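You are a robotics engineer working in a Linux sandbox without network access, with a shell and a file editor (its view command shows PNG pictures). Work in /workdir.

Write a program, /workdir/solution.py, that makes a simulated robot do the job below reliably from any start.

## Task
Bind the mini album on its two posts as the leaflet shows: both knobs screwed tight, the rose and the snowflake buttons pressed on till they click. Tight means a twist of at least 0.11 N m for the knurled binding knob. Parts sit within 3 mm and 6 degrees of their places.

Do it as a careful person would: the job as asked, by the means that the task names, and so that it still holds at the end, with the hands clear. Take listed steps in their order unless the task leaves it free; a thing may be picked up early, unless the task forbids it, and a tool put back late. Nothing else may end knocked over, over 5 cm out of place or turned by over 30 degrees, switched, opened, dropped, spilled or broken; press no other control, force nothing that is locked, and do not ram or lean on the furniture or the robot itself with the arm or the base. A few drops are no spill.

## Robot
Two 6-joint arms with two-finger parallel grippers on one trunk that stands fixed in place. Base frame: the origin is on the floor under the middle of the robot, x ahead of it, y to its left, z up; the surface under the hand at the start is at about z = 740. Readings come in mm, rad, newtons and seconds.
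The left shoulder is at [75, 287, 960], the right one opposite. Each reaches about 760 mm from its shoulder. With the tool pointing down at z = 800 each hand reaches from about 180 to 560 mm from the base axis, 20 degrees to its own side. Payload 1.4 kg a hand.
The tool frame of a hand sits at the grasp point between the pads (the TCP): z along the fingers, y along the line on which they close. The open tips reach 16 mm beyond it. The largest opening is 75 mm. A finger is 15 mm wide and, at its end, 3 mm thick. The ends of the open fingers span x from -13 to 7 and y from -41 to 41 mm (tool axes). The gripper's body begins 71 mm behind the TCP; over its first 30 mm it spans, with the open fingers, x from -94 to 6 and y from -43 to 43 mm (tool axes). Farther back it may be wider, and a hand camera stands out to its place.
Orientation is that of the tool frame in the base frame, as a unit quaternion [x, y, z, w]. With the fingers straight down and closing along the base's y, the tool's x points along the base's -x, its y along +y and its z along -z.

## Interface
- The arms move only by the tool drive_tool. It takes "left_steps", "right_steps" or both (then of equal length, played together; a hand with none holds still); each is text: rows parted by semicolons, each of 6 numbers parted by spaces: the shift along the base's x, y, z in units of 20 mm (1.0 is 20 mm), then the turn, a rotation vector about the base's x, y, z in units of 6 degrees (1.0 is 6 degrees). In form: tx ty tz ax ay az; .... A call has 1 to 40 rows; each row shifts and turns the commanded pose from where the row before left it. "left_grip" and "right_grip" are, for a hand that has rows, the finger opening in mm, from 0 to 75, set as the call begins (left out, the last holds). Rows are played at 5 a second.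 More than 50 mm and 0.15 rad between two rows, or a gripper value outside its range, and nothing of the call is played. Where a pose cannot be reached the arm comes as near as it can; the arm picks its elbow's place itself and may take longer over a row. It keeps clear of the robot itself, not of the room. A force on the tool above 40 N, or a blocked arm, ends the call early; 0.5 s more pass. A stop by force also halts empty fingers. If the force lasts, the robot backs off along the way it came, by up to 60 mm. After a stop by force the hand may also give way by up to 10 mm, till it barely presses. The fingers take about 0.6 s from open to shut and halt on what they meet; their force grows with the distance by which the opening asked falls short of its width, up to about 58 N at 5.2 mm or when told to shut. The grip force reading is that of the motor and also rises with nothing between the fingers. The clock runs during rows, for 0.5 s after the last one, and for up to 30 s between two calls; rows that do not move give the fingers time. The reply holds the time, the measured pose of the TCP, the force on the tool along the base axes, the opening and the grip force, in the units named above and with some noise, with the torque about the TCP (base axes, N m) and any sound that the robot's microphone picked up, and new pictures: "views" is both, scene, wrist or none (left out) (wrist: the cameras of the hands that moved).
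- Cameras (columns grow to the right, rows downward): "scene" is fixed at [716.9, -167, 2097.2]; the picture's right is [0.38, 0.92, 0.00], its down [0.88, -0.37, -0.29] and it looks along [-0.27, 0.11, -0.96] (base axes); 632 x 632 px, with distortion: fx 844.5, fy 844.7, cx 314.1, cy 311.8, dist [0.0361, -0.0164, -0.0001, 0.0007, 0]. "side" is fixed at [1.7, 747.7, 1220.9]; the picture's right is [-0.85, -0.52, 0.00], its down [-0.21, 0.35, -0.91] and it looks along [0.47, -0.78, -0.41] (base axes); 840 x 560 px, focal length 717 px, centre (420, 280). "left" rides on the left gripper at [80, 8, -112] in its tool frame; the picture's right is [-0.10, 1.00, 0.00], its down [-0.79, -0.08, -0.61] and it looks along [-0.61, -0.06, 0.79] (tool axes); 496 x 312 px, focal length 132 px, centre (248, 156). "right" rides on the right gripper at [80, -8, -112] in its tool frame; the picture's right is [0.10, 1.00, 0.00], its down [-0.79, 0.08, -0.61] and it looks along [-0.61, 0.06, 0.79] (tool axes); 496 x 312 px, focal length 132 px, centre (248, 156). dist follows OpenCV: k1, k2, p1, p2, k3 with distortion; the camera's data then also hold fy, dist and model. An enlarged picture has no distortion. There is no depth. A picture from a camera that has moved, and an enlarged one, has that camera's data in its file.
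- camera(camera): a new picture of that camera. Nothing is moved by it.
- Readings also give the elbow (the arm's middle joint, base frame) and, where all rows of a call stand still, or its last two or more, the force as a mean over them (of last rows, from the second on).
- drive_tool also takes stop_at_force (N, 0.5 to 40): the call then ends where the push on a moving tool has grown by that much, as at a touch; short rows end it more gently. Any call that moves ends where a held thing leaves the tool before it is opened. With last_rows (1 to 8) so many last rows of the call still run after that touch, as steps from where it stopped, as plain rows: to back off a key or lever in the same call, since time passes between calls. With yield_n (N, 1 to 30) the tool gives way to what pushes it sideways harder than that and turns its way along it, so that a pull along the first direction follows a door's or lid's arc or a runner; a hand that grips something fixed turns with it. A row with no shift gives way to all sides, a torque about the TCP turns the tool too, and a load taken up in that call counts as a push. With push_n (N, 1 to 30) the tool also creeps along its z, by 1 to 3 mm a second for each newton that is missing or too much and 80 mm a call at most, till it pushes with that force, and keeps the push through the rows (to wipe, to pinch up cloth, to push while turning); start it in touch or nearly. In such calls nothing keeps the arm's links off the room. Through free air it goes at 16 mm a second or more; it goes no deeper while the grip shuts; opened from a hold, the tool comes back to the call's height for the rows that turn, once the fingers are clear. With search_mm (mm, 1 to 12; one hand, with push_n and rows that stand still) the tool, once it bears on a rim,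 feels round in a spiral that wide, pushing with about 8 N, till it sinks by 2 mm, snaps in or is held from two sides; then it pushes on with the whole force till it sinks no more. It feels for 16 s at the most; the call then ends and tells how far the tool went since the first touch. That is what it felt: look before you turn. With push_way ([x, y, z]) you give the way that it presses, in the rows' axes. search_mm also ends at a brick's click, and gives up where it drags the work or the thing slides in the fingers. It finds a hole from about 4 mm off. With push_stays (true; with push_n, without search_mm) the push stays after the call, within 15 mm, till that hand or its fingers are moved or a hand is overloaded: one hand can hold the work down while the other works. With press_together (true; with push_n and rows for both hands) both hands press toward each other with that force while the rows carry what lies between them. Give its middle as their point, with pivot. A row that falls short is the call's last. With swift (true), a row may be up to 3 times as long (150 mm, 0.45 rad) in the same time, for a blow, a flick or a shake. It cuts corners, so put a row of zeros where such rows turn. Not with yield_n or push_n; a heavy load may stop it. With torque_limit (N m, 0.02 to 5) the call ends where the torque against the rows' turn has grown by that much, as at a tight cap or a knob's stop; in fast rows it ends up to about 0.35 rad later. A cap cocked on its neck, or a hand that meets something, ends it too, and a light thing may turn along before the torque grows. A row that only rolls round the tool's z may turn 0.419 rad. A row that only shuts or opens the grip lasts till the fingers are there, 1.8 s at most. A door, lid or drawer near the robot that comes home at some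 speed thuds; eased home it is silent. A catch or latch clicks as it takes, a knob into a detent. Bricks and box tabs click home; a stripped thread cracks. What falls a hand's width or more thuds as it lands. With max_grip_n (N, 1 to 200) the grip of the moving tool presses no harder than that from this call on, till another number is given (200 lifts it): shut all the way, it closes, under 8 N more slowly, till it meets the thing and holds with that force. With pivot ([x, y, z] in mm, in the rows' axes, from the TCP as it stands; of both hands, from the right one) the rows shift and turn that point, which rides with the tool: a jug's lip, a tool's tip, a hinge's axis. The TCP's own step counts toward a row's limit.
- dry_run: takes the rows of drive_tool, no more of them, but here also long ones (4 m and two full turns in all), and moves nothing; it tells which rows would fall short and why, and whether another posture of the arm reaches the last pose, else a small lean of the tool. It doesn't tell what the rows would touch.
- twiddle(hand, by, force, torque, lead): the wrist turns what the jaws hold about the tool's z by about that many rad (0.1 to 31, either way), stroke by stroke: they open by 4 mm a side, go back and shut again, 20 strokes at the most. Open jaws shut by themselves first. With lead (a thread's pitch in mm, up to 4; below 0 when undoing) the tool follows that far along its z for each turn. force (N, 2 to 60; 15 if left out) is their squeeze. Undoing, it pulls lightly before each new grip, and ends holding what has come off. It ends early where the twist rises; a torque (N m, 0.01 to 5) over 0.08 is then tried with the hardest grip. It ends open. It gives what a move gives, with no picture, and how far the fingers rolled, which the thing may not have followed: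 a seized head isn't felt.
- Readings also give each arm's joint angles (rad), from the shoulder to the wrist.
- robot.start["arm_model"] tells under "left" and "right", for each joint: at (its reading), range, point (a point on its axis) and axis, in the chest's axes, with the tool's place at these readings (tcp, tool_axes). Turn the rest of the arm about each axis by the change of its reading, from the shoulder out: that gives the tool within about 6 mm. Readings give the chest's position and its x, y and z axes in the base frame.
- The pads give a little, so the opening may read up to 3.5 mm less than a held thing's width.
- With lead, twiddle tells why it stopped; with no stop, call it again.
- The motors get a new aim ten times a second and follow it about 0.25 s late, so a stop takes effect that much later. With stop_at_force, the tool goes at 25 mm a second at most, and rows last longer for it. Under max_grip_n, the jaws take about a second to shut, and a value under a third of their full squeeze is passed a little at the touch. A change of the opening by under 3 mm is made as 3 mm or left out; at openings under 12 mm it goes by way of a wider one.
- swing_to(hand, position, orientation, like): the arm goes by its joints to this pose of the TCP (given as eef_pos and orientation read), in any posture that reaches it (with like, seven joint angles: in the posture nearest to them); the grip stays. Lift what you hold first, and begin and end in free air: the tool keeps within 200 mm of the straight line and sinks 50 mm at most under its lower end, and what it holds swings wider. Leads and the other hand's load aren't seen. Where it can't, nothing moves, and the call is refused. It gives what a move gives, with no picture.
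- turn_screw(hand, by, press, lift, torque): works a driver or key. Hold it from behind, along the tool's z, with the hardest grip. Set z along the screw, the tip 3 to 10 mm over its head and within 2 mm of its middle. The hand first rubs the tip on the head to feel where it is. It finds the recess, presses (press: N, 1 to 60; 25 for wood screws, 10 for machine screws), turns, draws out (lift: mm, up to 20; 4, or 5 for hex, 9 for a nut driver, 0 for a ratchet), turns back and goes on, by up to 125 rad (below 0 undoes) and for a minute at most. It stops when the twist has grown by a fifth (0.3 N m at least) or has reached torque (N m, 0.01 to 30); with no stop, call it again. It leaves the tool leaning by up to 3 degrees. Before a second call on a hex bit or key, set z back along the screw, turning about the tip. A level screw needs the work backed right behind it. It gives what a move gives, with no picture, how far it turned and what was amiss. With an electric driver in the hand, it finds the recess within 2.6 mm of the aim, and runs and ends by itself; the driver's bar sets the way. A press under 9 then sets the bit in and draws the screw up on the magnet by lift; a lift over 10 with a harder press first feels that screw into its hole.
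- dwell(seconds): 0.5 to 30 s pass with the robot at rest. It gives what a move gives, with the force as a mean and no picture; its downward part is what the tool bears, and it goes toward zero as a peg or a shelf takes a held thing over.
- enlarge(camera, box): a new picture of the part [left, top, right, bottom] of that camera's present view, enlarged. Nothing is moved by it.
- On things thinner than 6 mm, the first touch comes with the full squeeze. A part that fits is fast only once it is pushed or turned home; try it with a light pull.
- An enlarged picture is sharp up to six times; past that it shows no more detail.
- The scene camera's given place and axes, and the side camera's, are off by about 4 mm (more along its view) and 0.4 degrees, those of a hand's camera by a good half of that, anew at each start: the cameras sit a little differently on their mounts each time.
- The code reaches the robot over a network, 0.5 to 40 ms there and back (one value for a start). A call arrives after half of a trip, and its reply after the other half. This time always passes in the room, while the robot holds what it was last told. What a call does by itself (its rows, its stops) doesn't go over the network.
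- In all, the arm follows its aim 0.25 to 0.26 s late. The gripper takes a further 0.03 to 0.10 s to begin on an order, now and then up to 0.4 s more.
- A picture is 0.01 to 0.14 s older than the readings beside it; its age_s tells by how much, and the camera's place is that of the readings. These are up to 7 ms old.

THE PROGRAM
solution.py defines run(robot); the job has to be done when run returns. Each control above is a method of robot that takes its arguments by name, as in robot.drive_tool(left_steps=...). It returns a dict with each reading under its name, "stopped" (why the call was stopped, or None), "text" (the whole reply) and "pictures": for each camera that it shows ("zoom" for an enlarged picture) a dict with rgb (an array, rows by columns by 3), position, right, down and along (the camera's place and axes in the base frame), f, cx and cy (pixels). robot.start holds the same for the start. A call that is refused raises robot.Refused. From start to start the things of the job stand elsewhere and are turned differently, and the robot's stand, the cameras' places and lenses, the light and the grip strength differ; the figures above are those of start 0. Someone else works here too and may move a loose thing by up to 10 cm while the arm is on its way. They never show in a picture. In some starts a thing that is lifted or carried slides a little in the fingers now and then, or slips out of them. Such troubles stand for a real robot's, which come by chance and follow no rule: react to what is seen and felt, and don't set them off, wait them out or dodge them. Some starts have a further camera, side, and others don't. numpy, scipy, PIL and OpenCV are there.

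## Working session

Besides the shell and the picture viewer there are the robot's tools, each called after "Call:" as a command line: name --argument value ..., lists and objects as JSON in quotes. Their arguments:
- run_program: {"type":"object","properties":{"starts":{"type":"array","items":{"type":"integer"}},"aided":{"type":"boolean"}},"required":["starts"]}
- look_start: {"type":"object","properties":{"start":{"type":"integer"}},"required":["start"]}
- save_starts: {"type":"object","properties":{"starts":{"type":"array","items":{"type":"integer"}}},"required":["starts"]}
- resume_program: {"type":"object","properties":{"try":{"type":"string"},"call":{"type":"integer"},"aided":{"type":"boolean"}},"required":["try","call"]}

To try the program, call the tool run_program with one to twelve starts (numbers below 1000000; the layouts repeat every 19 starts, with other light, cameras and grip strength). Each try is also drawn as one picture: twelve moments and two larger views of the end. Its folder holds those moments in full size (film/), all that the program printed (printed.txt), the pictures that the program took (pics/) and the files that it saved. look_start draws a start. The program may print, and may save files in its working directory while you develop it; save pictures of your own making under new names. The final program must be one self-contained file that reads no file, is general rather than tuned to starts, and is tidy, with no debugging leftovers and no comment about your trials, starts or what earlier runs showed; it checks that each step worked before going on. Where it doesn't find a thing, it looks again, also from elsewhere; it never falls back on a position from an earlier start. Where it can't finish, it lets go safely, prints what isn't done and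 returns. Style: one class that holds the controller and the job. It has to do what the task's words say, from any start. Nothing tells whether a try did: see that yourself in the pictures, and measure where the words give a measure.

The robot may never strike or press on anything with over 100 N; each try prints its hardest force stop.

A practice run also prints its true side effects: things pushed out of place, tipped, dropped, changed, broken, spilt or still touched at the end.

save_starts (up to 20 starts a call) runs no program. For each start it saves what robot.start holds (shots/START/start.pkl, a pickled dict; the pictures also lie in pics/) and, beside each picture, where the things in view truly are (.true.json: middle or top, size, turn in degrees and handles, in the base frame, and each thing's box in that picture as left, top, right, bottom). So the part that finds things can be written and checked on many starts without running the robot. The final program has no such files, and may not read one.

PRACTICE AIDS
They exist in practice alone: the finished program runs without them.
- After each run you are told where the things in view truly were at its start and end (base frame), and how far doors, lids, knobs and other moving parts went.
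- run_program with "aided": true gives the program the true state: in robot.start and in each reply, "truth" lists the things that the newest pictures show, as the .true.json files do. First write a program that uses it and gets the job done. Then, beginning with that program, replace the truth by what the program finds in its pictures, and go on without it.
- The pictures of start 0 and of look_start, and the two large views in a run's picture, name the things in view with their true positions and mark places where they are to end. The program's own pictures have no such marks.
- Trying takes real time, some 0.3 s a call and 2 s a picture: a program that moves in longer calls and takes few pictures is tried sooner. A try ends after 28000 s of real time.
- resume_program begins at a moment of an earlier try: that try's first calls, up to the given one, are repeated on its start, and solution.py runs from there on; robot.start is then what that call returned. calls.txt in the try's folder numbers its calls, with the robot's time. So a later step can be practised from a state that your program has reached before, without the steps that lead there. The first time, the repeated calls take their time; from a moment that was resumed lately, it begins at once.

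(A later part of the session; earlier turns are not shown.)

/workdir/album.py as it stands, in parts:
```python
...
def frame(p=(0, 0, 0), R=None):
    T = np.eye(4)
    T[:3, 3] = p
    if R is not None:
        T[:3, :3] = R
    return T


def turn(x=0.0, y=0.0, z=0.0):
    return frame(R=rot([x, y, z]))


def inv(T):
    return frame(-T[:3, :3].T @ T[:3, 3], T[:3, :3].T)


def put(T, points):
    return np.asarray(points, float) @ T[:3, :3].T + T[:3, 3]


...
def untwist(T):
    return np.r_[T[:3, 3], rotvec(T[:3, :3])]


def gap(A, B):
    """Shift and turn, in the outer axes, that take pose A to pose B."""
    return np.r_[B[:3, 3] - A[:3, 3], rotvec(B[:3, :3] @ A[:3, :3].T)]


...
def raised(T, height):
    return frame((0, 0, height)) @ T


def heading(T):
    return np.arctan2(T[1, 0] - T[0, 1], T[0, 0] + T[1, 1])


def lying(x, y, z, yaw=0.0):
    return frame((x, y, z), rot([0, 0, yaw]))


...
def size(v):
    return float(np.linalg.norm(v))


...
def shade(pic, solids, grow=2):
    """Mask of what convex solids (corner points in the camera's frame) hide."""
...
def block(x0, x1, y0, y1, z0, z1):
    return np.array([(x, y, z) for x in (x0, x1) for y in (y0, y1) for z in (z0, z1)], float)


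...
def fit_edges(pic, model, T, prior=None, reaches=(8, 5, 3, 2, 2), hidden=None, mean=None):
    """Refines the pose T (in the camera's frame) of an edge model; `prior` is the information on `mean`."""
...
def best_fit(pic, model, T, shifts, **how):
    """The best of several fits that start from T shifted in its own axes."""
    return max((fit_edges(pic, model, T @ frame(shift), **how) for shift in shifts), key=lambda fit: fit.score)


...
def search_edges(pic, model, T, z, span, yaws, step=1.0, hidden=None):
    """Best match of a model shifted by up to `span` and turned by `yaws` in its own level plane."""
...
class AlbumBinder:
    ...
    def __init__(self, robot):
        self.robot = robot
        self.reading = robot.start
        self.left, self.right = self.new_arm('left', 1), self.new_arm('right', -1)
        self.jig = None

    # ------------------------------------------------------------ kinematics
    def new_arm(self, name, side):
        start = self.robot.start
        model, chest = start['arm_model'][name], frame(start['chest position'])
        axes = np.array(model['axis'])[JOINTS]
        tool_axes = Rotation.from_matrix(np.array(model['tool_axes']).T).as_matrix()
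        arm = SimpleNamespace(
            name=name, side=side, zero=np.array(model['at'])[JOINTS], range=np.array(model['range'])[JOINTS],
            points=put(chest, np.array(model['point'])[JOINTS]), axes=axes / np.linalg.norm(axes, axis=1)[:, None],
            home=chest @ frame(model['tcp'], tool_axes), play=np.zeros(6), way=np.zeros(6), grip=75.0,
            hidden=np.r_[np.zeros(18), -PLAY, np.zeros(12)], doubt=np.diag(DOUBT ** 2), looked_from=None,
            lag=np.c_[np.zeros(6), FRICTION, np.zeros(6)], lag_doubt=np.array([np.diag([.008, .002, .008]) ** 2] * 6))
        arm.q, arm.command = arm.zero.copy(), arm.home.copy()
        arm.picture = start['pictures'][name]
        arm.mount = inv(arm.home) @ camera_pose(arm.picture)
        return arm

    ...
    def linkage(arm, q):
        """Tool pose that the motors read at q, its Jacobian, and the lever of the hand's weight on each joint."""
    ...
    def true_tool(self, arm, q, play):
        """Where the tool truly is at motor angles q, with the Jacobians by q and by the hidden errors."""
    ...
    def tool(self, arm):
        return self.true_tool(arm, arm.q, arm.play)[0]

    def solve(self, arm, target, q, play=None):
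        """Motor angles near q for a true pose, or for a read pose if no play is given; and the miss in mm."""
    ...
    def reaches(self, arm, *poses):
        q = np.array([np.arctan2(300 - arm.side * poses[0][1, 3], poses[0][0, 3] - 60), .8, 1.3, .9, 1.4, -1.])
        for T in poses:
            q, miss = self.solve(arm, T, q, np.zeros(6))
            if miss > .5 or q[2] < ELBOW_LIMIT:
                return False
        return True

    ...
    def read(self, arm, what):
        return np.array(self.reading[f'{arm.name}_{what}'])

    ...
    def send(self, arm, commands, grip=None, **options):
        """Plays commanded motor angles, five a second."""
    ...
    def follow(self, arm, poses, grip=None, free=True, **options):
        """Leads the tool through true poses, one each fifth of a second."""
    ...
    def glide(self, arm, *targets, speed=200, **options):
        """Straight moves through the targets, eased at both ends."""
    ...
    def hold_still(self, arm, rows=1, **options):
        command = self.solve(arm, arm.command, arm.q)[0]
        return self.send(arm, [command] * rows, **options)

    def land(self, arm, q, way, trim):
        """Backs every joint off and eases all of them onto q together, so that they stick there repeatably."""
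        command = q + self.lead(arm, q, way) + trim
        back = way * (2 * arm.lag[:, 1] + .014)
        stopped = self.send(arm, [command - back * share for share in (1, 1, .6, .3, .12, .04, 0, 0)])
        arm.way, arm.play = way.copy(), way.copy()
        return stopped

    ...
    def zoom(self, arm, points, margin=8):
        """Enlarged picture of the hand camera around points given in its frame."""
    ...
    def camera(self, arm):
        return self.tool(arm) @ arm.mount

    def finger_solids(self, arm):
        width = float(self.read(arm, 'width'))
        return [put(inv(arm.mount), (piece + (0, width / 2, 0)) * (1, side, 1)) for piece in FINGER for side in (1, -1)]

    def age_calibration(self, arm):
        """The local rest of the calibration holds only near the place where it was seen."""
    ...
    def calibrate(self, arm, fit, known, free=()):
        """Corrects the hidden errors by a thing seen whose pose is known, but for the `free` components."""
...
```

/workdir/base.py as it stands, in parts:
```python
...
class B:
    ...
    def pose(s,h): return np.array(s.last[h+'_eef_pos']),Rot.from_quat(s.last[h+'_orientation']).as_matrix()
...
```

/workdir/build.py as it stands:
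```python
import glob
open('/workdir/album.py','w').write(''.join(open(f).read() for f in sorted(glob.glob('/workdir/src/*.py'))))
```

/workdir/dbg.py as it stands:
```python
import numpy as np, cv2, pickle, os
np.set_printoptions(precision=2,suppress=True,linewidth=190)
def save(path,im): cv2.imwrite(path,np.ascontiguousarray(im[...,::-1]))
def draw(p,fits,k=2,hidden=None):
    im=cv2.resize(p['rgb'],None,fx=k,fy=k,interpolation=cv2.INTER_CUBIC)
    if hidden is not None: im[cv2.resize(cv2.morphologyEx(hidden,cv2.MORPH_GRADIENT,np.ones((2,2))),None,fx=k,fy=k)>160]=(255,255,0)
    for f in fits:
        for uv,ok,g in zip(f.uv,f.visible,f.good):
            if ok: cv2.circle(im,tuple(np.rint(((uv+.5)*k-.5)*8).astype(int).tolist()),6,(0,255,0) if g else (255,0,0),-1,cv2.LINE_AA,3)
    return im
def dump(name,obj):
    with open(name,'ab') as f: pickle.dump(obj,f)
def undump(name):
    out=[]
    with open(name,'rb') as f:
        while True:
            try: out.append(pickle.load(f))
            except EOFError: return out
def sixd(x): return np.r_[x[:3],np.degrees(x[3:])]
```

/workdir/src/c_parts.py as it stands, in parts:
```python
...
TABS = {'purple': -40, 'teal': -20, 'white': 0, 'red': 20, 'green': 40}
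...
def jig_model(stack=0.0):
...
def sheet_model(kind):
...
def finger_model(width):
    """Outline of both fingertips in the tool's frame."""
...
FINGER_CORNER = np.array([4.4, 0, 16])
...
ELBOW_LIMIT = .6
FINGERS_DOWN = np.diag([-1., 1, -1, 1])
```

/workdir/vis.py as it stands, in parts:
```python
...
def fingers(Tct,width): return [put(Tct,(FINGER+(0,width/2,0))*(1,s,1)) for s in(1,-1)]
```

View /workdir/start0/pics/000_scene.png

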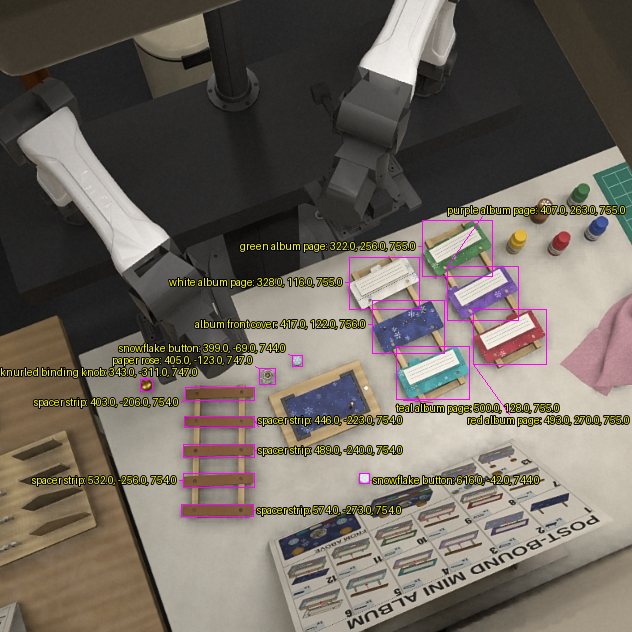

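```bash
cd /workdir
cat > src/e_sheets.py <<'EOF'

    def centre_fingers(self, arm):
        """Finds the open fingertips in the hand camera, which tells how the camera truly sits."""
        T, width = inv(arm.mount), float(self.read(arm, 'width'))
        pic = self.zoom(arm, put(T, block(-10, 5, -width / 2 - 8, width / 2 + 8, -15, 18)), 3)
        fit = best_fit(pic, finger_model(width), T, [(x, y, 0) for x in (-3, 0, 3) for y in (-3, 0, 3)],
                       prior=np.diag([1e-3] * 3 + [1e6] * 3), reaches=(12, 8, 5, 3, 2))
        self.trace('fingers', arm, pic, fit, T)
        if fit.share > .75:
            arm.mount = inv(fit.T)
        return fit.share > .75

    def obstacles(self, arm):
        """What hides things from the hand camera: the fingers, what they hold, and the stack on the jig."""
        solids = self.finger_solids(arm)
        if arm.held is not None:
            solids += [put(inv(arm.mount) @ arm.held, solid) for solid in arm.part.solids]
        return solids

    def look_at_jig(self, arm, wide=False):
        """Corrects the arm's calibration by a look at the jig."""
        self.age_calibration(arm)
        model, T = jig_model(self.stack), inv(self.camera(arm)) @ self.jig
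        pic = self.zoom(arm, put(T, block(-50, 50, -80, 80, 0, 0)), 25 if wide else 6)
        stack = [put(T, block(-29, 29, -55, 55, 2.5, self.stack + 4))] * (self.stack > 3)
        hidden = shade(pic, self.obstacles(arm) + stack)
        starts = [T]
        if wide:
            guesses = [inv(arm.mount) @ turn(x, y) @ arm.mount @ T @ frame((0, 0, z))
                       for x, y in ((0, 0), (.09, 0), (-.09, 0), (0, .09), (0, -.09)) for z in (0, -8, 8)]
            found = [search_edges(pic, model, guess, 2, 40, np.arange(-3, 4) * .05, 2, hidden) for guess in guesses]
            starts = [pose for _, pose in sorted(found, key=lambda item: -item[0])[:3]]
        fit = max((fit_edges(pic, model, start, hidden=hidden, reaches=(10, 8, 5, 3, 2, 2)) for start in starts),
                  key=lambda fit: fit.score)
        self.trace('jig', arm, pic, fit, T, hidden)
        if fit.share > .6:
            self.calibrate(arm, fit, self.jig)
        return fit.share > .6

    def lean_for(self, arm, place, alpha, heights=(0,)):
        """The least forward lean with which the hand gets to these heights over a place."""
        for beta in np.radians(np.arange(0, 50, 2)):
            G = grip_pose(arm.side, alpha, beta)
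            if self.reaches(arm, *[raised(place, h) @ G for h in heights]):
                break
        return G

    def calibrate_on_jig(self, arm):
        centred, seen = False, 0
        for x, y, z, alpha, yaw in CALIBRATION_VIEWS:
            place = self.jig @ lying(x, y * arm.side, z, np.radians(yaw) * arm.side)
            self.glide(arm, place @ self.lean_for(arm, place, np.radians(alpha)), grip=75)
            centred = centred or self.centre_fingers(arm)
            seen += self.look_at_jig(arm, wide=seen < 3)
        return seen >= 3

    def look_at_sheet(self, arm, part, span):
        """Finds a lying sheet within `span` of where it is thought to be."""
        self.age_calibration(arm)
        model, T = sheet_model(part.kind), inv(self.camera(arm)) @ part.pose
        pic = self.zoom(arm, put(T, np.vstack(part.solids)), 3 + span * .7)
        hidden = shade(pic, self.finger_solids(arm))
        start = search_edges(pic, model, T, 2.5, span, np.arange(-4, 5) * .03, hidden=hidden)[1]
        fit = best_fit(pic, model, start, [(0, y, 0) for y in (-2.5, 0, 2.5)], hidden=hidden,
                       prior=np.diag([.01] * 3 + [3000] * 2 + [10]))
        self.trace(part.kind, arm, pic, fit, T, hidden)
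        if fit.share < .6:
            return False
        self.calibrate(arm, fit, part.pose, (0, 1, 5))
        seen = self.camera(arm) @ fit.T
        part.pose = lying(*seen[:2, 3], part.pose[2, 3], heading(seen))
        return True

    def look_at_held(self, arm):
        """Finds how the held sheet sits in the fingers."""
        model, T = sheet_model(arm.part.kind), inv(arm.mount) @ arm.held
        pic = self.zoom(arm, put(T, np.vstack(arm.part.solids)), 6)
        hidden = shade(pic, self.finger_solids(arm))
        fit = best_fit(pic, model, T, [(0, y, z) for y in (-2.5, 0, 2.5) for z in (-2, 0, 2)], hidden=hidden,
                       prior=np.diag([.01] * 3 + [100, 400, 100]))
        self.trace('held', arm, pic, fit, T, hidden)
        if fit.share > .6:
            arm.held = arm.mount @ fit.T
        return fit.share > .6
EOF
python - <<'EOF'
import re
p='/workdir/src/c_parts.py'; s=open(p).read()
s=s.replace("""FINGERS_DOWN = np.diag([-1., 1, -1, 1])
""","""FINGERS_DOWN = np.diag([-1., 1, -1, 1])
CALIBRATION_VIEWS = [(-20, 30, 75, 20, 0), (-45, 40, 70, 0, 15), (0, 30, 62, 30, -15), (-10, 0, 70, 10, -5),
                     (-10, 0, 110, 25, 20)]


def grip_pose(side, alpha, beta=0.0, depth=4.0):
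    \"\"\"The tool in a part's frame, closing along x: leant by alpha to its camera's side and by beta backwards.\"\"\"
    lean = turn(y=-beta) @ turn(x=-alpha * side) @ turn(z=-side * np.pi / 2) @ FINGERS_DOWN
    return frame((depth * np.tan(beta), side * (7.5 - 8.6 * alpha), -depth)) @ lean @ frame(-FINGER_CORNER)


def new_part(kind, pose):
    if kind == 'spacer':
        solids = [block(-8, 8, -55, 55, 0, 4)]
    else:
        solids = [block(-25, 25, -55, 55, 0, 2.5), block(-21, 5, -44, 44, 0, 6.5)]
        if kind in TABS:
            solids.append(block(-32, -25, TABS[kind] - 9.5, TABS[kind] + 9.5, 0, 2.5))
    return SimpleNamespace(kind=kind, pose=pose, solids=solids)
""")
open(p,'w').write(s)
p='/workdir/src/d_arm.py'; s=open(p).read()
s=s.replace("        self.jig = None\n","        self.jig, self.stack = None, 2.5\n\n    def trace(self, *what):\n        pass\n")
s=s.replace("way=np.zeros(6), grip=75.0,","way=np.zeros(6), grip=75.0,\n            held=None, part=None,")
open(p,'w').write(s)
EOF
cat > devbase.py <<'EOF'
from album import *
from dbg import *
import copy
rad=np.radians
JIG={0:(490,-50),1:(540,-100),2:(490,50),3:(440,0),4:(440,0),5:(440,0),6:(440,-100),7:(540,0),8:(440,50),9:(440,50),10:(440,-100),11:(490,-50),12:(440,0),13:(490,50),14:(440,-100),15:(490,50),16:(440,-50),17:(490,50),18:(440,0)}
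JIG={k:(v[0]-3.5,v[1]-5) for k,v in JIG.items()}
START=int(os.getcwd().split('start')[-1].split('_')[0]) if 'start' in os.getcwd() else 0
def say(*a):
    with open('log.txt','a') as f: print(*a,file=f)
class Dev(AlbumBinder):
    n=0
    def trace(s,tag,arm,pic=None,fit=None,T=None,hidden=None,**kw):
        s.n+=1
        if pic is not None: save(f'd{s.n:03d}_{tag}.jpg',draw(pic,[fit] if fit else [],hidden=hidden))
        a=copy.copy(arm); a.picture=None
        dump('log.pkl',dict(n=s.n,tag=tag,arm=copy.deepcopy(a),pic=pic,fit=fit,T=T,hidden=hidden,tool=s.tool(arm),width=float(s.read(arm,'width')),stack=s.stack,jig=s.jig,**kw))
        if fit: say(f'[{s.n}]',tag,arm.name,'%.2f %d'%(fit.share,fit.score),sixd(untwist(inv(T)@fit.T)))
    def show(s,arm,tag,T=None):
        say(tag,'t=%.1f'%s.reading['t'],'err',sixd(gap(T,s.tool(arm))) if T is not None else '','F',s.read(arm,'force'),'w',s.read(arm,'width'),s.read(arm,'grasp_force'),s.reading['stopped'] or '')
    def park(s,a): s.glide(a,frame((230,330*a.side,930))@grip_pose(a.side,rad(15)),grip=75)
    def truth(s,word): return sorted([t for t in s.robot.start['truth'] if word in t['name']],key=lambda t:t['centre'][0])
    def sheet(s,t): return lying(*t['centre'][:2],752,rad(t['yaw']+90))@frame((3.5 if 'page' in t['name'] else 0,0,0))
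EOF
cat > solution.py <<'EOF'
import sys; sys.path.insert(0,'/workdir')
from devbase import *
class X(Dev):
    def rel(s,a,seat): return untwist(inv(seat)@s.tool(a)@a.held)
    def job(s):
        s.jig=lying(*JIG[START%19],752); L,R=s.left,s.right
        for a in (L,R): s.park(a)
        for a,kind in((L,'purple'),(R,'spacer')):
            s.calibrate_on_jig(a)
            part=new_part(kind,s.sheet(s.truth(kind)[0])); w=16 if kind=='spacer' else 50
            seat=s.jig@frame((20.5-(0 if kind=='spacer' else 17),0,45))
            for al,be in [(20,0),(25,0),(30,0),(30,3),(30,6),(32,8)]:
                G=grip_pose(a.side,rad(al),rad(be),4 if w>20 else 2)
                if s.reaches(a,raised(part.pose,20)@G,raised(seat,14)@G): break
            say('grip',al,be)
            T=raised(part.pose,55)@s.lean_for(a,part.pose,rad(15),[55]); s.glide(a,raised(T,40),T,grip=w+22); s.look_at_sheet(a,part,18)
            s.glide(a,raised(part.pose,18)@G); s.look_at_sheet(a,part,6)
            T=part.pose@G; s.glide(a,T,speed=60,grip=w+14); s.show(a,'down',T)
            s.hold_still(a,3,grip=0,max_grip_n=32); s.show(a,'shut',T)
            a.held,a.part=inv(s.tool(a))@part.pose,part; a.held=frame((0,-a.held[1,3],0))@a.held
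            s.glide(a,raised(T,65),speed=120); s.look_at_held(a)
            over=lambda h: raised(seat,h)@inv(a.held)
            s.glide(a,over(22),over(12)); s.look_at_jig(a); s.look_at_held(a)
            s.glide(a,over(6)); s.look_at_jig(a)
            def verdict(tag):
                r=s.rel(a,seat); ok=r[2]<-3.5; say('==',tag,'IN ' if ok else 'OUT',sixd(r),'F',s.read(a,'force'),s.reading['stopped'] or ''); return ok
            def out(ok,look):
                if ok and look:
                    s.look_at_jig(a); s.look_at_held(a); say('   seen in',sixd(s.rel(a,seat)))
                s.glide(a,over(9),speed=60,free=False); s.look_at_jig(a); s.look_at_held(a)
            J=s.true_tool(a,a.q,a.play)[1]; dq=np.linalg.solve(J,[0,0,-1,0,0,0]); way=np.sign(dq); say('dq/mm',dq*1e3,'q',a.q)
            trim=np.zeros(6)
            for k in range(3):
                # A: land, then descend
                for i in range(5):
                    q=s.solve(a,over(3),a.q,way)[0]; s.land(a,q,way,trim); r=s.rel(a,seat); say('  land',sixd(r),(a.q-q)*1e3)
                    trim+=(q-a.q)*(.8 if i+k==0 else .4)
                    if size(r[:2])+36*abs(r[5])<.7: break
                c=s.solve(a,a.command,a.q)[0]
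                s.send(a,[c+dq*d for d in (3,6,9,12,12)]); out(verdict('A'),True)
                # B: plain glide
                s.glide(a,over(14)); s.glide(a,over(-9),speed=40,free=False); out(verdict('B'),False)
                # C: scrub
                s.glide(a,over(14)); s.glide(a,over(1),speed=40); say('  before',sixd(s.rel(a,seat)))
                n=30; poses=[frame((2.2*(1-i/n)**.7*np.cos(i*np.pi/3),2.2*(1-i/n)**.7*np.sin(i*np.pi/3),0))@over(-min(7,2+i)) for i in range(n)]+[over(-9)]*2
                s.follow(a,poses,free=False); out(verdict('C'),False)
            for k in range(2):
                s.glide(a,over(14)); s.glide(a,frame((1.5,-1.5*k,0))@over(1),speed=40); say('  before',sixd(s.rel(a,seat)))
                s.hold_still(a,3,push_n=3,push_way=[0,0,-1],search_mm=4); say(s.reading['text'][:330]); ok=verdict('D')
                c=s.linkage(a,a.q)[0]; say('cmd-read',sixd(gap(c,a.command)))
                s.hold_still(a,2); say('  still',sixd(s.rel(a,seat)))
                a.command=s.linkage(a,a.q)[0]
                T=over(9); s.glide(a,T,speed=60,free=False); s.show(a,'after',T); s.look_at_jig(a); s.look_at_held(a)
            s.glide(a,raised(part.pose,70)@G); s.glide(a,raised(part.pose,1)@inv(a.held)); s.hold_still(a,2,grip=w+12); a.held=None
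            s.glide(a,raised(s.tool(a),60)); s.park(a)
def run(robot): X(robot).job()
EOF
python build.py && python -c "
import album, numpy as np
from album import *
print(grip_pose(1,.35,0.1)@np.r_[FINGER_CORNER,1], grip_pose(1,.35,0.1))"
```

```text
[ 0.40133869  4.49       -4.          1.        ] [[ 3.42326597e-02  9.95004165e-01  9.37807874e-02 -1.24977761e+00]
 [ 9.39372713e-01  5.75199893e-17 -3.42897807e-01  5.84312498e+00]
 [-3.41184747e-01  9.98334166e-02 -9.34679762e-01  1.24560891e+01]
 [ 0.00000000e+00  0.00000000e+00  0.00000000e+00  1.00000000e+00]]
```

Call:
run_program --starts '[3,0,8,13]' --aided true

```text
start 3: the program ran to its end; ended at 369 s after 206 calls; force stops 0; side effects: none; picture: runs/010_start3/film.png
truly, at the start (base frame, mm): purple album page middle [402.0, 284.0, 755.0], turned -85.0 degrees; spacer strip middle [309.0, -213.0, 754.0], turned -79.0 degrees; teal album page middle [505.0, 152.0, 755.0], turned -93.0 degrees; spacer strip middle [354.0, -204.0, 754.0], turned -82.0 degrees; white album page middle [333.0, 150.0, 755.0], turned -89.0 degrees; spacer strip middle [400.0, -196.0, 754.0], turned -80.0 degrees; red album page middle [488.0, 288.0, 755.0], turned -88.0 degrees; spacer strip middle [445.0, -188.0, 754.0], turned -78.0 degrees; green album page middle [316.0, 280.0, 755.0], turned -84.0 degrees; spacer strip middle [490.0, -179.0, 754.0], turned -81.0 degrees; album front cover middle [422.0, 151.0, 756.0], turned -92.0 degrees; knurled binding knob middle [549.0, -297.0, 747.0], turned 147.0 degrees; knurled binding knob middle [263.0, -90.0, 747.0], turned 63.0 degrees; paper rose middle [317.0, 59.0, 747.0], turned 142.0 degrees; snowflake button middle [550.0, -91.0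, 744.0], turned -45.0 degrees; snowflake button middle [310.0, -81.0, 744.0], turned 43.0 degrees
truly, at the end (base frame, mm): purple album page middle [400.0, 283.0, 755.0], turned -86.0 degrees; spacer strip middle [307.0, -212.0, 754.0], turned -78.0 degrees; teal album page middle [505.0, 152.0, 755.0], turned -93.0 degrees; spacer strip middle [354.0, -204.0, 754.0], turned -82.0 degrees; white album page middle [333.0, 150.0, 755.0], turned -89.0 degrees; spacer strip middle [400.0, -196.0, 754.0], turned -80.0 degrees; red album page middle [488.0, 288.0, 755.0], turned -88.0 degrees; spacer strip middle [445.0, -188.0, 754.0], turned -78.0 degrees; green album page middle [316.0, 280.0, 755.0], turned -84.0 degrees; spacer strip middle [490.0, -179.0, 754.0], turned -81.0 degrees; album front cover middle [422.0, 151.0, 756.0], turned -92.0 degrees; knurled binding knob middle [549.0, -297.0, 747.0], turned 147.0 degrees; knurled binding knob middle [263.0, -90.0, 747.0], turned 63.0 degrees; paper rose middle [317.0, 59.0, 747.0], turned 142.0 degrees; snowflake button middle [550.0, -91.0, 744.0], turned -45.0 degrees; snowflake button middle [310.0, -81.0, 744.0], turned 43.0 degrees

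start 0: the program ran to its end; ended at 363 s after 200 calls; force stops 0; side effects: none; picture: runs/010_start0/film.png
truly, at the start (base frame, mm): purple album page middle [407.0, 263.0, 755.0], turned -84.0 degrees; spacer strip middle [403.0, -206.0, 754.0], turned -110.0 degrees; teal album page middle [500.0, 128.0, 755.0], turned -89.0 degrees; spacer strip middle [446.0, -223.0, 754.0], turned -113.0 degrees; white album page middle [328.0, 116.0, 755.0], turned -85.0 degrees; spacer strip middle [489.0, -240.0, 754.0], turned -111.0 degrees; red album page middle [493.0, 270.0, 755.0], turned -87.0 degrees; spacer strip middle [532.0, -256.0, 754.0], turned -109.0 degrees; green album page middle [322.0, 256.0, 755.0], turned -83.0 degrees; spacer strip middle [574.0, -273.0, 754.0], turned -112.0 degrees; album front cover middle [417.0, 122.0, 756.0], turned -88.0 degrees; knurled binding knob middle [327.0, -149.0, 747.0], turned -83.0 degrees; knurled binding knob middle [343.0, -311.0, 747.0], turned -51.0 degrees; paper rose middle [405.0, -123.0, 747.0], turned -93.0 degrees; snowflake button middle [616.0, -42.0, 744.0], turned -57.0 degrees; snowflake button middle [399.0, -69.0, 744.0], turned -17.0 degrees
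truly, at the end (base frame, mm): purple album page middle [406.0, 261.0, 755.0], turned -84.0 degrees; spacer strip middle [400.0, -208.0, 754.0], turned -111.0 degrees; teal album page middle [500.0, 128.0, 755.0], turned -89.0 degrees; spacer strip middle [446.0, -223.0, 754.0], turned -113.0 degrees; white album page middle [328.0, 116.0, 755.0], turned -85.0 degrees; spacer strip middle [489.0, -240.0, 754.0], turned -111.0 degrees; red album page middle [493.0, 270.0, 755.0], turned -87.0 degrees; spacer strip middle [532.0, -256.0, 754.0], turned -109.0 degrees; green album page middle [321.0, 256.0, 755.0], turned -83.0 degrees; spacer strip middle [574.0, -273.0, 754.0], turned -112.0 degrees; album front cover middle [417.0, 122.0, 756.0], turned -88.0 degrees; knurled binding knob middle [327.0, -149.0, 747.0], turned -83.0 degrees; knurled binding knob middle [343.0, -311.0, 747.0], turned -51.0 degrees; paper rose middle [405.0, -123.0, 747.0], turned -93.0 degrees; snowflake button middle [616.0, -42.0, 744.0], turned -57.0 degrees; snowflake button middle [399.0, -69.0, 744.0], turned -17.0 degrees

start 8: the program ran to its end; ended at 358 s after 203 calls; force stops 0; side effects: none; picture: runs/010_start8/film.png
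truly, at the start (base frame, mm): purple album page middle [427.0, 346.0, 755.0], turned -91.0 degrees; spacer strip middle [289.0, -100.0, 754.0], turned -95.0 degrees; teal album page middle [483.0, 199.0, 755.0], turned -93.0 degrees; spacer strip middle [335.0, -105.0, 754.0], turned -98.0 degrees; white album page middle [311.0, 200.0, 755.0], turned -89.0 degrees; spacer strip middle [381.0, -110.0, 754.0], turned -96.0 degrees; red album page middle [513.0, 342.0, 755.0], turned -94.0 degrees; spacer strip middle [427.0, -114.0, 754.0], turned -94.0 degrees; green album page middle [341.0, 350.0, 755.0], turned -90.0 degrees; spacer strip middle [472.0, -119.0, 754.0], turned -97.0 degrees; album front cover middle [400.0, 199.0, 756.0], turned -92.0 degrees; knurled binding knob middle [566.0, -229.0, 747.0], turned -152.0 degrees; knurled binding knob middle [674.0, -172.0, 747.0], turned -158.0 degrees; paper rose middle [326.0, 4.0, 747.0], turned -54.0 degrees; snowflake button middle [328.0, -233.0, 744.0], turned -159.0 degrees; snowflake button middle [244.0, -224.0, 744.0], turned 105.0 degrees
truly, at the end (base frame, mm): purple album page middle [427.0, 344.0, 755.0], turned -91.0 degrees; spacer strip middle [287.0, -103.0, 754.0], turned -95.0 degrees; teal album page middle [483.0, 199.0, 755.0], turned -93.0 degrees; spacer strip middle [335.0, -104.0, 754.0], turned -98.0 degrees; white album page middle [311.0, 200.0, 755.0], turned -89.0 degrees; spacer strip middle [381.0, -109.0, 754.0], turned -96.0 degrees; red album page middle [513.0, 342.0, 755.0], turned -94.0 degrees; spacer strip middle [427.0, -114.0, 754.0], turned -94.0 degrees; green album page middle [341.0, 350.0, 755.0], turned -90.0 degrees; spacer strip middle [473.0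, -119.0, 754.0], turned -97.0 degrees; album front cover middle [400.0, 199.0, 756.0], turned -92.0 degrees; knurled binding knob middle [566.0, -229.0, 747.0], turned -152.0 degrees; knurled binding knob middle [674.0, -172.0, 747.0], turned -158.0 degrees; paper rose middle [326.0, 4.0, 747.0], turned -54.0 degrees; snowflake button middle [328.0, -233.0, 744.0], turned -159.0 degrees; snowflake button middle [244.0, -224.0, 744.0], turned 105.0 degrees

start 13: the program ran to its end; ended at 395 s after 211 calls; force stops 0; side effects: none; picture: runs/010_start13/film.png
truly, at the start (base frame, mm): purple album page middle [454.0, 347.0, 755.0], turned -85.0 degrees; spacer strip middle [415.0, -125.0, 754.0], turned -89.0 degrees; teal album page middle [564.0, 221.0, 755.0], turned -88.0 degrees; spacer strip middle [461.0, -125.0, 754.0], turned -92.0 degrees; white album page middle [393.0, 206.0, 755.0], turned -84.0 degrees; spacer strip middle [507.0, -125.0, 754.0], turned -90.0 degrees; red album page middle [540.0, 353.0, 755.0], turned -88.0 degrees; spacer strip middle [553.0, -125.0, 754.0], turned -88.0 degrees; green album page middle [368.0, 342.0, 755.0], turned -84.0 degrees; spacer strip middle [599.0, -125.0, 754.0], turned -91.0 degrees; album front cover middle [482.0, 214.0, 756.0], turned -87.0 degrees; knurled binding knob middle [379.0, 4.0, 747.0], turned -52.0 degrees; knurled binding knob middle [458.0, -241.0, 747.0], turned -46.0 degrees; paper rose middle [578.0, 1.0, 747.0], turned 176.0 degrees; snowflake button middle [311.0, -195.0, 744.0], turned 122.0 degrees; snowflake button middle [352.0, -133.0, 744.0], turned -171.0 degrees
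truly, at the end (base frame, mm): purple album page middle [468.0, 351.0, 756.0], turned -79.0 degrees; spacer strip middle [409.0, -127.0, 754.0], turned -89.0 degrees; teal album page middle [533.0, 347.0, 755.0], turned -79.0 degrees; spacer strip middle [462.0, -124.0, 754.0], turned -92.0 degrees; white album page middle [366.0, 337.0, 754.0], turned -88.0 degrees; spacer strip middle [508.0, -125.0, 754.0], turned -90.0 degrees; red album page middle [499.0, 465.0, 755.0], turned -85.0 degrees; spacer strip middle [554.0, -125.0, 754.0], turned -88.0 degrees; green album page middle [344.0, 425.0, 755.0], turned -83.0 degrees; spacer strip middle [600.0, -125.0, 754.0], turned -91.0 degrees; album front cover middle [444.0, 390.0, 754.0], turned -84.0 degrees; knurled binding knob middle [379.0, 4.0, 747.0], turned -52.0 degrees; knurled binding knob middle [458.0, -241.0, 747.0], turned -46.0 degrees; paper rose middle [578.0, 1.0, 747.0], turned 176.0 degrees; snowflake button middle [311.0, -195.0, 744.0], turned 122.0 degrees; snowflake button middle [352.0, -133.0, 744.0], turned -171.0 degrees
```

```bash
cd /workdir && for s in 3 0 8 13; do echo "--- $s"; grep -E "^==|^grip|seen in" runs/010_start$s/log.txt | cut -c1-120; done; head -24 runs/010_start13/log.txt
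```

```text
--- 3
grip 20 0
== A IN  [-0.14 -0.11 -8.4  -0.01  0.34  0.41] F [0.4 0.  0.8] 
   seen in [-0.04 -0.   -8.29 -0.17  0.06  0.55]
== B IN  [-1.13  0.29 -9.13 -0.09  0.14 -0.1 ] F [0.4 0.5 0.9] 
== C IN  [-0.57  0.94 -9.31  0.29  0.1   0.03] F [-1.1  0.8  0.8] 
== A IN  [ -0.09   1.14 -10.73   0.46   0.26   0.13] F [0.5 0.1 0.6] 
   seen in [ -0.09   0.63 -10.58   0.29   0.22   0.1 ]
== B IN  [ -0.68   0.35 -10.11  -0.12   0.2   -0.05] F [ 0.7 -1.2  0.4] 
== C IN  [ -0.87  -0.2  -10.17  -0.01  -0.04   0.09] F [ 0.3 -0.1  1.5] 
== A OUT [ 0.95 -0.82 -1.2  -0.14 -0.29 -0.18] F [-0.6  0.7  2.8] 
== B IN  [-0.8   0.23 -8.34  0.03  0.32  0.17] F [0.  0.9 0. ] 
== C IN  [-0.12  0.2  -9.7   0.01 -0.07  0.23] F [-0.6  0.3  0.9] 
== D IN  [ -0.62   1.36 -10.42  -2.01  -1.42  -0.84] F [-0.1 -0.2  0.8] stopped in row 3 (left hand): it sank and bears 
== D IN  [ -1.02   1.16 -10.2   -1.87  -1.29  -0.07] F [-0.6 -0.9  1.7] stopped in row 3 (left hand): it sank and bears 
grip 20 0
== A IN  [-0.61  0.09 -9.64  0.05  0.14 -0.05] F [ 1.5 -0.2  1.5] 
   seen in [-0.68 -0.28 -9.47 -0.17 -0.02 -0.08]
== B IN  [-0.15  0.29 -5.89 -0.15  0.1   0.15] F [-0.4 -0.6  1.3] 
== C IN  [ -0.42   0.68 -11.17   0.05   0.06   0.02] F [-2.  -0.8  1.1] 
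== A OUT [-1.51 -0.22 -1.24  0.09  0.17 -0.13] F [2.3 1.1 6.7] 
== B IN  [-0.26 -0.56 -8.52 -0.24  0.15  0.29] F [-1.3 -1.2  1.1] 
== C IN  [ -0.26  -0.57 -10.95  -0.18   0.19   0.1 ] F [-2.3 -0.8 -0.7] 
== A OUT [ 1.16  1.42 -1.27  0.03 -0.37 -0.02] F [ 0.9 -0.4  4.2] 
== B OUT [ 2.18  0.39 -1.67  0.09  0.07  0.34] F [1. 2. 6.] 
== C OUT [ 3.12  1.1  -1.41  0.2  -0.51  0.17] F [1.4 0.6 5.6] 
== D OUT [ 1.72  1.64 -2.7   1.76 -2.13 -0.14] F [-2.6 -1.5  3.3] 
== D IN  [ 0.65 -0.75 -8.55  0.93  0.37  0.32] F [-0.3  0.2  1.4] stopped in row 3 (right hand): it sank and bears again
--- 0
grip 30 3
== A OUT [ 0.13 -0.8  -2.61 -0.21 -0.43 -0.23] F [1.6 0.4 2.6] 
== B OUT [ 1.22 -1.27 -0.52 -0.54 -0.8   0.16] F [-0.1 -1.5  0.4] 
== C OUT [ 3.03 -1.14 -1.   -0.29 -0.95  0.03] F [-1.5  0.8  2. ] 
== A OUT [ 0.05 -0.09 -1.9  -0.24 -0.45 -0.04] F [-3.6  1.3  2.4] 
== B OUT [-0.38 -0.4  -2.77 -0.47 -0.42  0.06] F [ 1.8 -1.5  0. ] 
== C IN  [-0.79  0.01 -7.97 -0.06 -0.14  0.09] F [ 2.9 -2.4  1. ] 
== A OUT [ 0.09 -1.08 -2.05 -0.17 -0.07 -0.14] F [-5.6  5.4  2.7] 
== B OUT [-1.26  0.46  0.13 -0.25 -0.37 -0.08] F [-6.4  3.7 -0.8] 
== C OUT [ 3.68  0.34 -0.61 -0.32 -1.02  0.17] F [-0.4  0.5  3.7] 
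== D OUT [ 3.3  -0.8  -1.42 -2.22 -3.11  1.07] F [ 3.9 -0.9  3.4] 
== D IN  [ -2.93   0.25 -36.36   0.45   1.13  -0.11] F [ 1.1 -0.2  0. ] stopped in row 3 (left hand): it sank and bears 
grip 20 0
== A OUT [ 0.8   0.45 -1.4   0.07 -0.28  0.13] F [1.  0.3 4.2] 
== B OUT [ 1.02  1.47 -0.93  0.28 -0.58 -0.05] F [2.8 2.2 4.2] 
== C OUT [ 3.09  0.34 -1.42  0.33 -0.91 -0.11] F [1.3 0.3 3.9] 
== A IN  [-0.38  0.21 -6.21  0.05 -0.23 -0.01] F [-0.1 -0.1  1. ] 
   seen in [ 0.12  0.11 -5.18  0.1  -0.29 -0.05]
== B OUT [ 2.06  1.72  0.06  0.43 -0.68  0.06] F [1.8 1.6 2.2] 
== C OUT [ 3.62  1.13 -0.74  0.2  -1.13 -0.03] F [1.1 0.  4.2] 
== A IN  [-0.42  1.04 -4.93  0.24 -0.16 -0.06] F [ 0.  -0.7  0.8] 
   seen in [-0.36  1.06 -4.96  0.57  0.39 -0.1 ]
== B OUT [ 1.29  1.74 -0.97  0.32 -0.57  0.04] F [2.  1.5 4.3] 
== C OUT [ 2.49  0.66 -0.53  0.48 -0.82 -0.28] F [1.5 0.3 3.4] 
== D OUT [ 1.2   0.82 -0.58  1.04 -2.82 -0.49] F [-2.1 -1.8  4.3] 
== D IN  [  0.95  -0.29 -37.11   2.08   0.25   0.25] F [0.3 0.  0.9] stopped in row 3 (right hand): it sank and bears ag
--- 8
grip 20 0
== A IN  [-1.04 -0.79 -9.02 -0.21  0.01 -0.21] F [ 0.5 -0.1  0.8] 
   seen in [-0.74 -0.67 -8.96  0.26 -0.39 -0.48]
== B IN  [-0.07  1.02 -8.21 -0.24  0.    0.24] F [0.3 0.3 1.1] 
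== C OUT [ 3.37 -1.23 -1.29 -0.25 -0.95 -0.09] F [-3.1  1.6  4.6] 
== A IN  [-0.35 -0.13 -7.99 -0.13  0.01 -0.13] F [ 0.9 -0.3  0.2] 
   seen in [-0.32 -0.16 -8.08 -0.12 -0.15 -0.08]
== B IN  [-0.04  0.09 -8.36  0.02 -0.06  0.15] F [ 0.4 -0.2  0.5] 
== C IN  [ 0.46 -0.93 -6.86 -0.32 -0.16 -0.26] F [ 0.8 -0.5  1.2] 
== A IN  [-0.57  0.07 -8.3  -0.11 -0.21 -0.03] F [ 0.1 -0.7  0.5] 
   seen in [-0.96  0.03 -8.52 -0.09 -0.24  0.01]
== B IN  [-0.82  0.02 -7.8   0.1  -0.07 -0.09] F [-1.4  0.1  0.7] 
== C IN  [ 0.74 -0.84 -6.11 -0.09 -0.41 -0.16] F [ 0.3  0.7 -0.1] 
== D OUT [ 1.56  3.47 -2.69 -3.04 -0.35 -1.12] F [-3.6 -0.7  3. ] 
== D IN  [  1.71  -0.   -32.23   0.12  -0.4    0.3 ] F [-0.8  0.6  2. ] stopped in row 3 (left hand): it sank and bears 
grip 20 0
== A OUT [ 0.35  0.48 -1.39  0.11 -0.05 -0.24] F [-0.8  0.1  3.7] 
== B OUT [ 3.93  0.71 -0.16  0.57 -0.76 -0.13] F [ 1.1 -0.6  2. ] 
== C OUT [ 1.49  3.73 -0.78  0.72 -0.68  0.12] F [3.1 1.6 4.7] 
== A IN  [-0.48  0.14 -9.24  0.16  0.08 -0.1 ] F [0.6 0.5 3.9] 
   seen in [ 1.   -0.13 -8.49 -0.04 -0.   -0.08]
== B OUT [ 2.51  2.61 -1.01  0.35 -0.68  0.21] F [ 0.9 -0.1  2.5] 
== C OUT [ 3.37  2.56 -1.32  0.48 -1.03 -0.14] F [1.6 0.4 4.5] 
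== A IN  [ 0.07 -0.61 -7.39 -0.04 -0.14 -0.01] F [-3.4 -2.5  0.4] 
   seen in [ 0.09 -0.78 -7.53 -0.14 -0.36  0.  ]
== B OUT [ 0.11 -0.14 -1.47  0.04 -0.29 -0.12] F [3.1 0.7 3. ] 
== C OUT [ 4.97  1.29 -1.47  0.42 -1.24 -0.19] F [-5.5 -2.7  1.6] 
== D OUT [ 3.39  0.99  0.17  2.72 -3.45 -0.21] F [-1.2 -1.8  2.6] 
== D IN  [  0.14  -0.87 -37.24  -0.23   0.82  -0.03] F [1.5 0.2 1.1] stopped in row 3 (right hand): it sank and bears ag
--- 13
grip 20 0
== A IN  [ 0.54 -0.64 -7.92  0.05  0.07 -0.21] F [-0.4 -0.2  0.6] 
   seen in [ 0.79 -0.34 -7.99  0.07 -0.21 -0.09]
== B OUT [ 1.6  -1.89 -0.77 -0.27 -0.44  0.09] F [ 0.8 -0.1  4.5] 
== C OUT [ 2.59 -1.89 -0.96 -0.29 -0.55 -0.04] F [ 3.2 -0.2  6. ] 
== A IN  [-0.13 -0.69 -6.11  0.24  0.1  -0.02] F [-0.2  0.8  0.7] 
   seen in [-0.13 -1.14 -5.74  0.22 -0.12  0.08]
== B OUT [ 2.71 -2.18 -1.16 -0.27 -0.6  -0.08] F [-0.1  0.   4.7] 
== C OUT [ 3.03 -1.94 -1.28 -0.44 -0.64  0.04] F [-2.6  2.   3.9] 
== A OUT [ 2.2   0.17 -0.88 -0.21 -0.49  0.2 ] F [1.7 0.3 5.4] 
== B OUT [ 1.28 -1.42 -1.28  0.08 -0.06 -0.04] F [0.  0.4 4.2] 
== C OUT [ 2.95 -1.68 -1.06 -0.34 -0.58  0.09] F [-2.5  1.7  5.1] 
== D OUT [ 1.9  -0.49 -2.96 -1.8  -1.92 -0.85] F [-2.5 -1.1  3.8] 
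== D IN  [ -1.1    0.99 -12.32  -1.65  -1.     0.11] F [-0.2 -0.3  3.3] 
grip 30 0
== A IN  [ 0.28  1.18 -7.84  0.13 -0.08  0.09] F [ 0.2 -0.8  1.4] 
   seen in [ 0.43  0.85 -7.49 -0.01 -0.21 -0.01]
== B IN  [-1.21 -0.22 -9.26 -0.27  0.41  0.04] F [-1.5 -0.5  1. ] 
== C IN  [ -1.02  -0.67 -12.69  -0.08   0.19   0.01] F [-2.3 -1.6 -0.3] 
== A IN  [ -1.6    0.46 -11.94  -0.29   0.28   0.28] F [0.4 0.5 0. ] 
   seen in [ -2.49   0.81 -11.96  -0.43   0.16   0.25]
== B IN  [ -1.49   0.1  -11.17  -0.08   0.16  -0.14] F [-3.3 -0.4  0.7] 
== C IN  [  0.25  -0.44 -11.55  -0.24  -0.09  -0.02] F [-2.1 -1.  -0.6] 
== A IN  [ 0.23  0.79 -4.57  0.16 -0.09  0.09] F [0.9 0.  1. ] 
   seen in [-0.23  1.29 -4.53  0.08  0.02  0.06]
== B IN  [ -0.94  -0.12 -11.4   -0.14   0.12  -0.14] F [0.8 0.7 0.8] 
== C IN  [  1.11   1.34 -10.02   0.26  -0.11   0.03] F [1.7 1.3 0.3] 
== D IN  [  2.94   2.01 -39.83   3.94  -5.48  -0.68] F [4.9 2.9 5. ] 
== D IN  [-18.41 -12.69 -40.31  -1.63   4.06  -1.22] F [ 1.4 -0.2  6.1] 
[1] fingers left 0.96 67 [ 0.75 -4.35 -2.17  0.    0.    0.  ]
[2] jig left 0.93 125 [-0.95 -6.88  3.04 -1.28  0.17  0.11]
[3] jig left 0.89 133 [-0.61  0.52 -0.19  0.02  0.59 -0.1 ]
[4] jig left 0.93 147 [ 0.72  0.49  0.62  0.11 -0.23 -0.19]
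[5] jig left 0.96 139 [-0.11 -0.94  0.2  -0.23  0.01  0.07]
[6] jig left 0.90 146 [ 1.52 -0.27  0.63 -0.04  0.2   0.09]
grip 20 0
[7] purple left 0.89 119 [ 0.48  4.09 -2.07  0.91 -0.09  0.39]
[8] purple left 0.96 115 [-0.07  0.14  0.7   0.22 -0.17  0.06]
down t=32.9 err [ 0.78 -0.29  0.59 -0.16  0.12 -0.19] F [-0.2  0.6  0.8] w 64.0 0.0 
shut t=34.7 err [-1.37 -0.44 -2.43 -0.05  0.17 -0.2 ] F [-0.4 -0.6  0.2] w 49.2 30.6 
[9] held left 0.92 83 [ 0.14 -0.53  0.77  0.11 -0.31 -0.21]
[10] jig left 0.91 70 [-0.18 -0.67 -0.62  0.22  0.69 -0.31]
[11] held left 0.93 94 [-0.06 -0.06 -0.15  0.02  0.27 -0.14]
[12] jig left 0.89 69 [-0.08  0.95 -0.39  0.27  0.74 -0.13]
dq/mm [ 0.    1.21  1.81 -3.02  0.    0.  ] q [ 0.5   0.93  1.1   0.92  1.24 -1.03]
  land [-0.07 -0.79  2.58  0.04 -0.22 -0.16] [ 2.35 -1.25  4.06 -5.55  2.36 -0.88]
  land [ 0.25  0.69  4.02 -0.16  0.04  0.25] [-2.41 -3.13  2.07 -0.43 -2.32  2.47]
  land [ 0.56  0.36  2.07 -0.03  0.15 -0.1 ] [-1.82  5.75 -7.09  4.52 -2.24 -3.49]
  land [ 2.18 -0.62  5.87 -0.24 -0.41  0.29] [-1.06 -3.58 -4.27 -1.87  0.44  4.25]
  land [-0.12  0.3   1.91  0.07  0.07 -0.18] [-0.27  2.66 -0.75  0.79 -0.04 -3.56]
== A IN  [ 0.54 -0.64 -7.92  0.05  0.07 -0.21] F [-0.4 -0.2  0.6] 
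[13] jig left 0.89 58 [-0.29 -0.15 -0.25  0.36  0.47 -0.21]
[14] held left 0.90 91 [ 0.06  0.09  0.05  0.03 -0.25  0.1 ]
```

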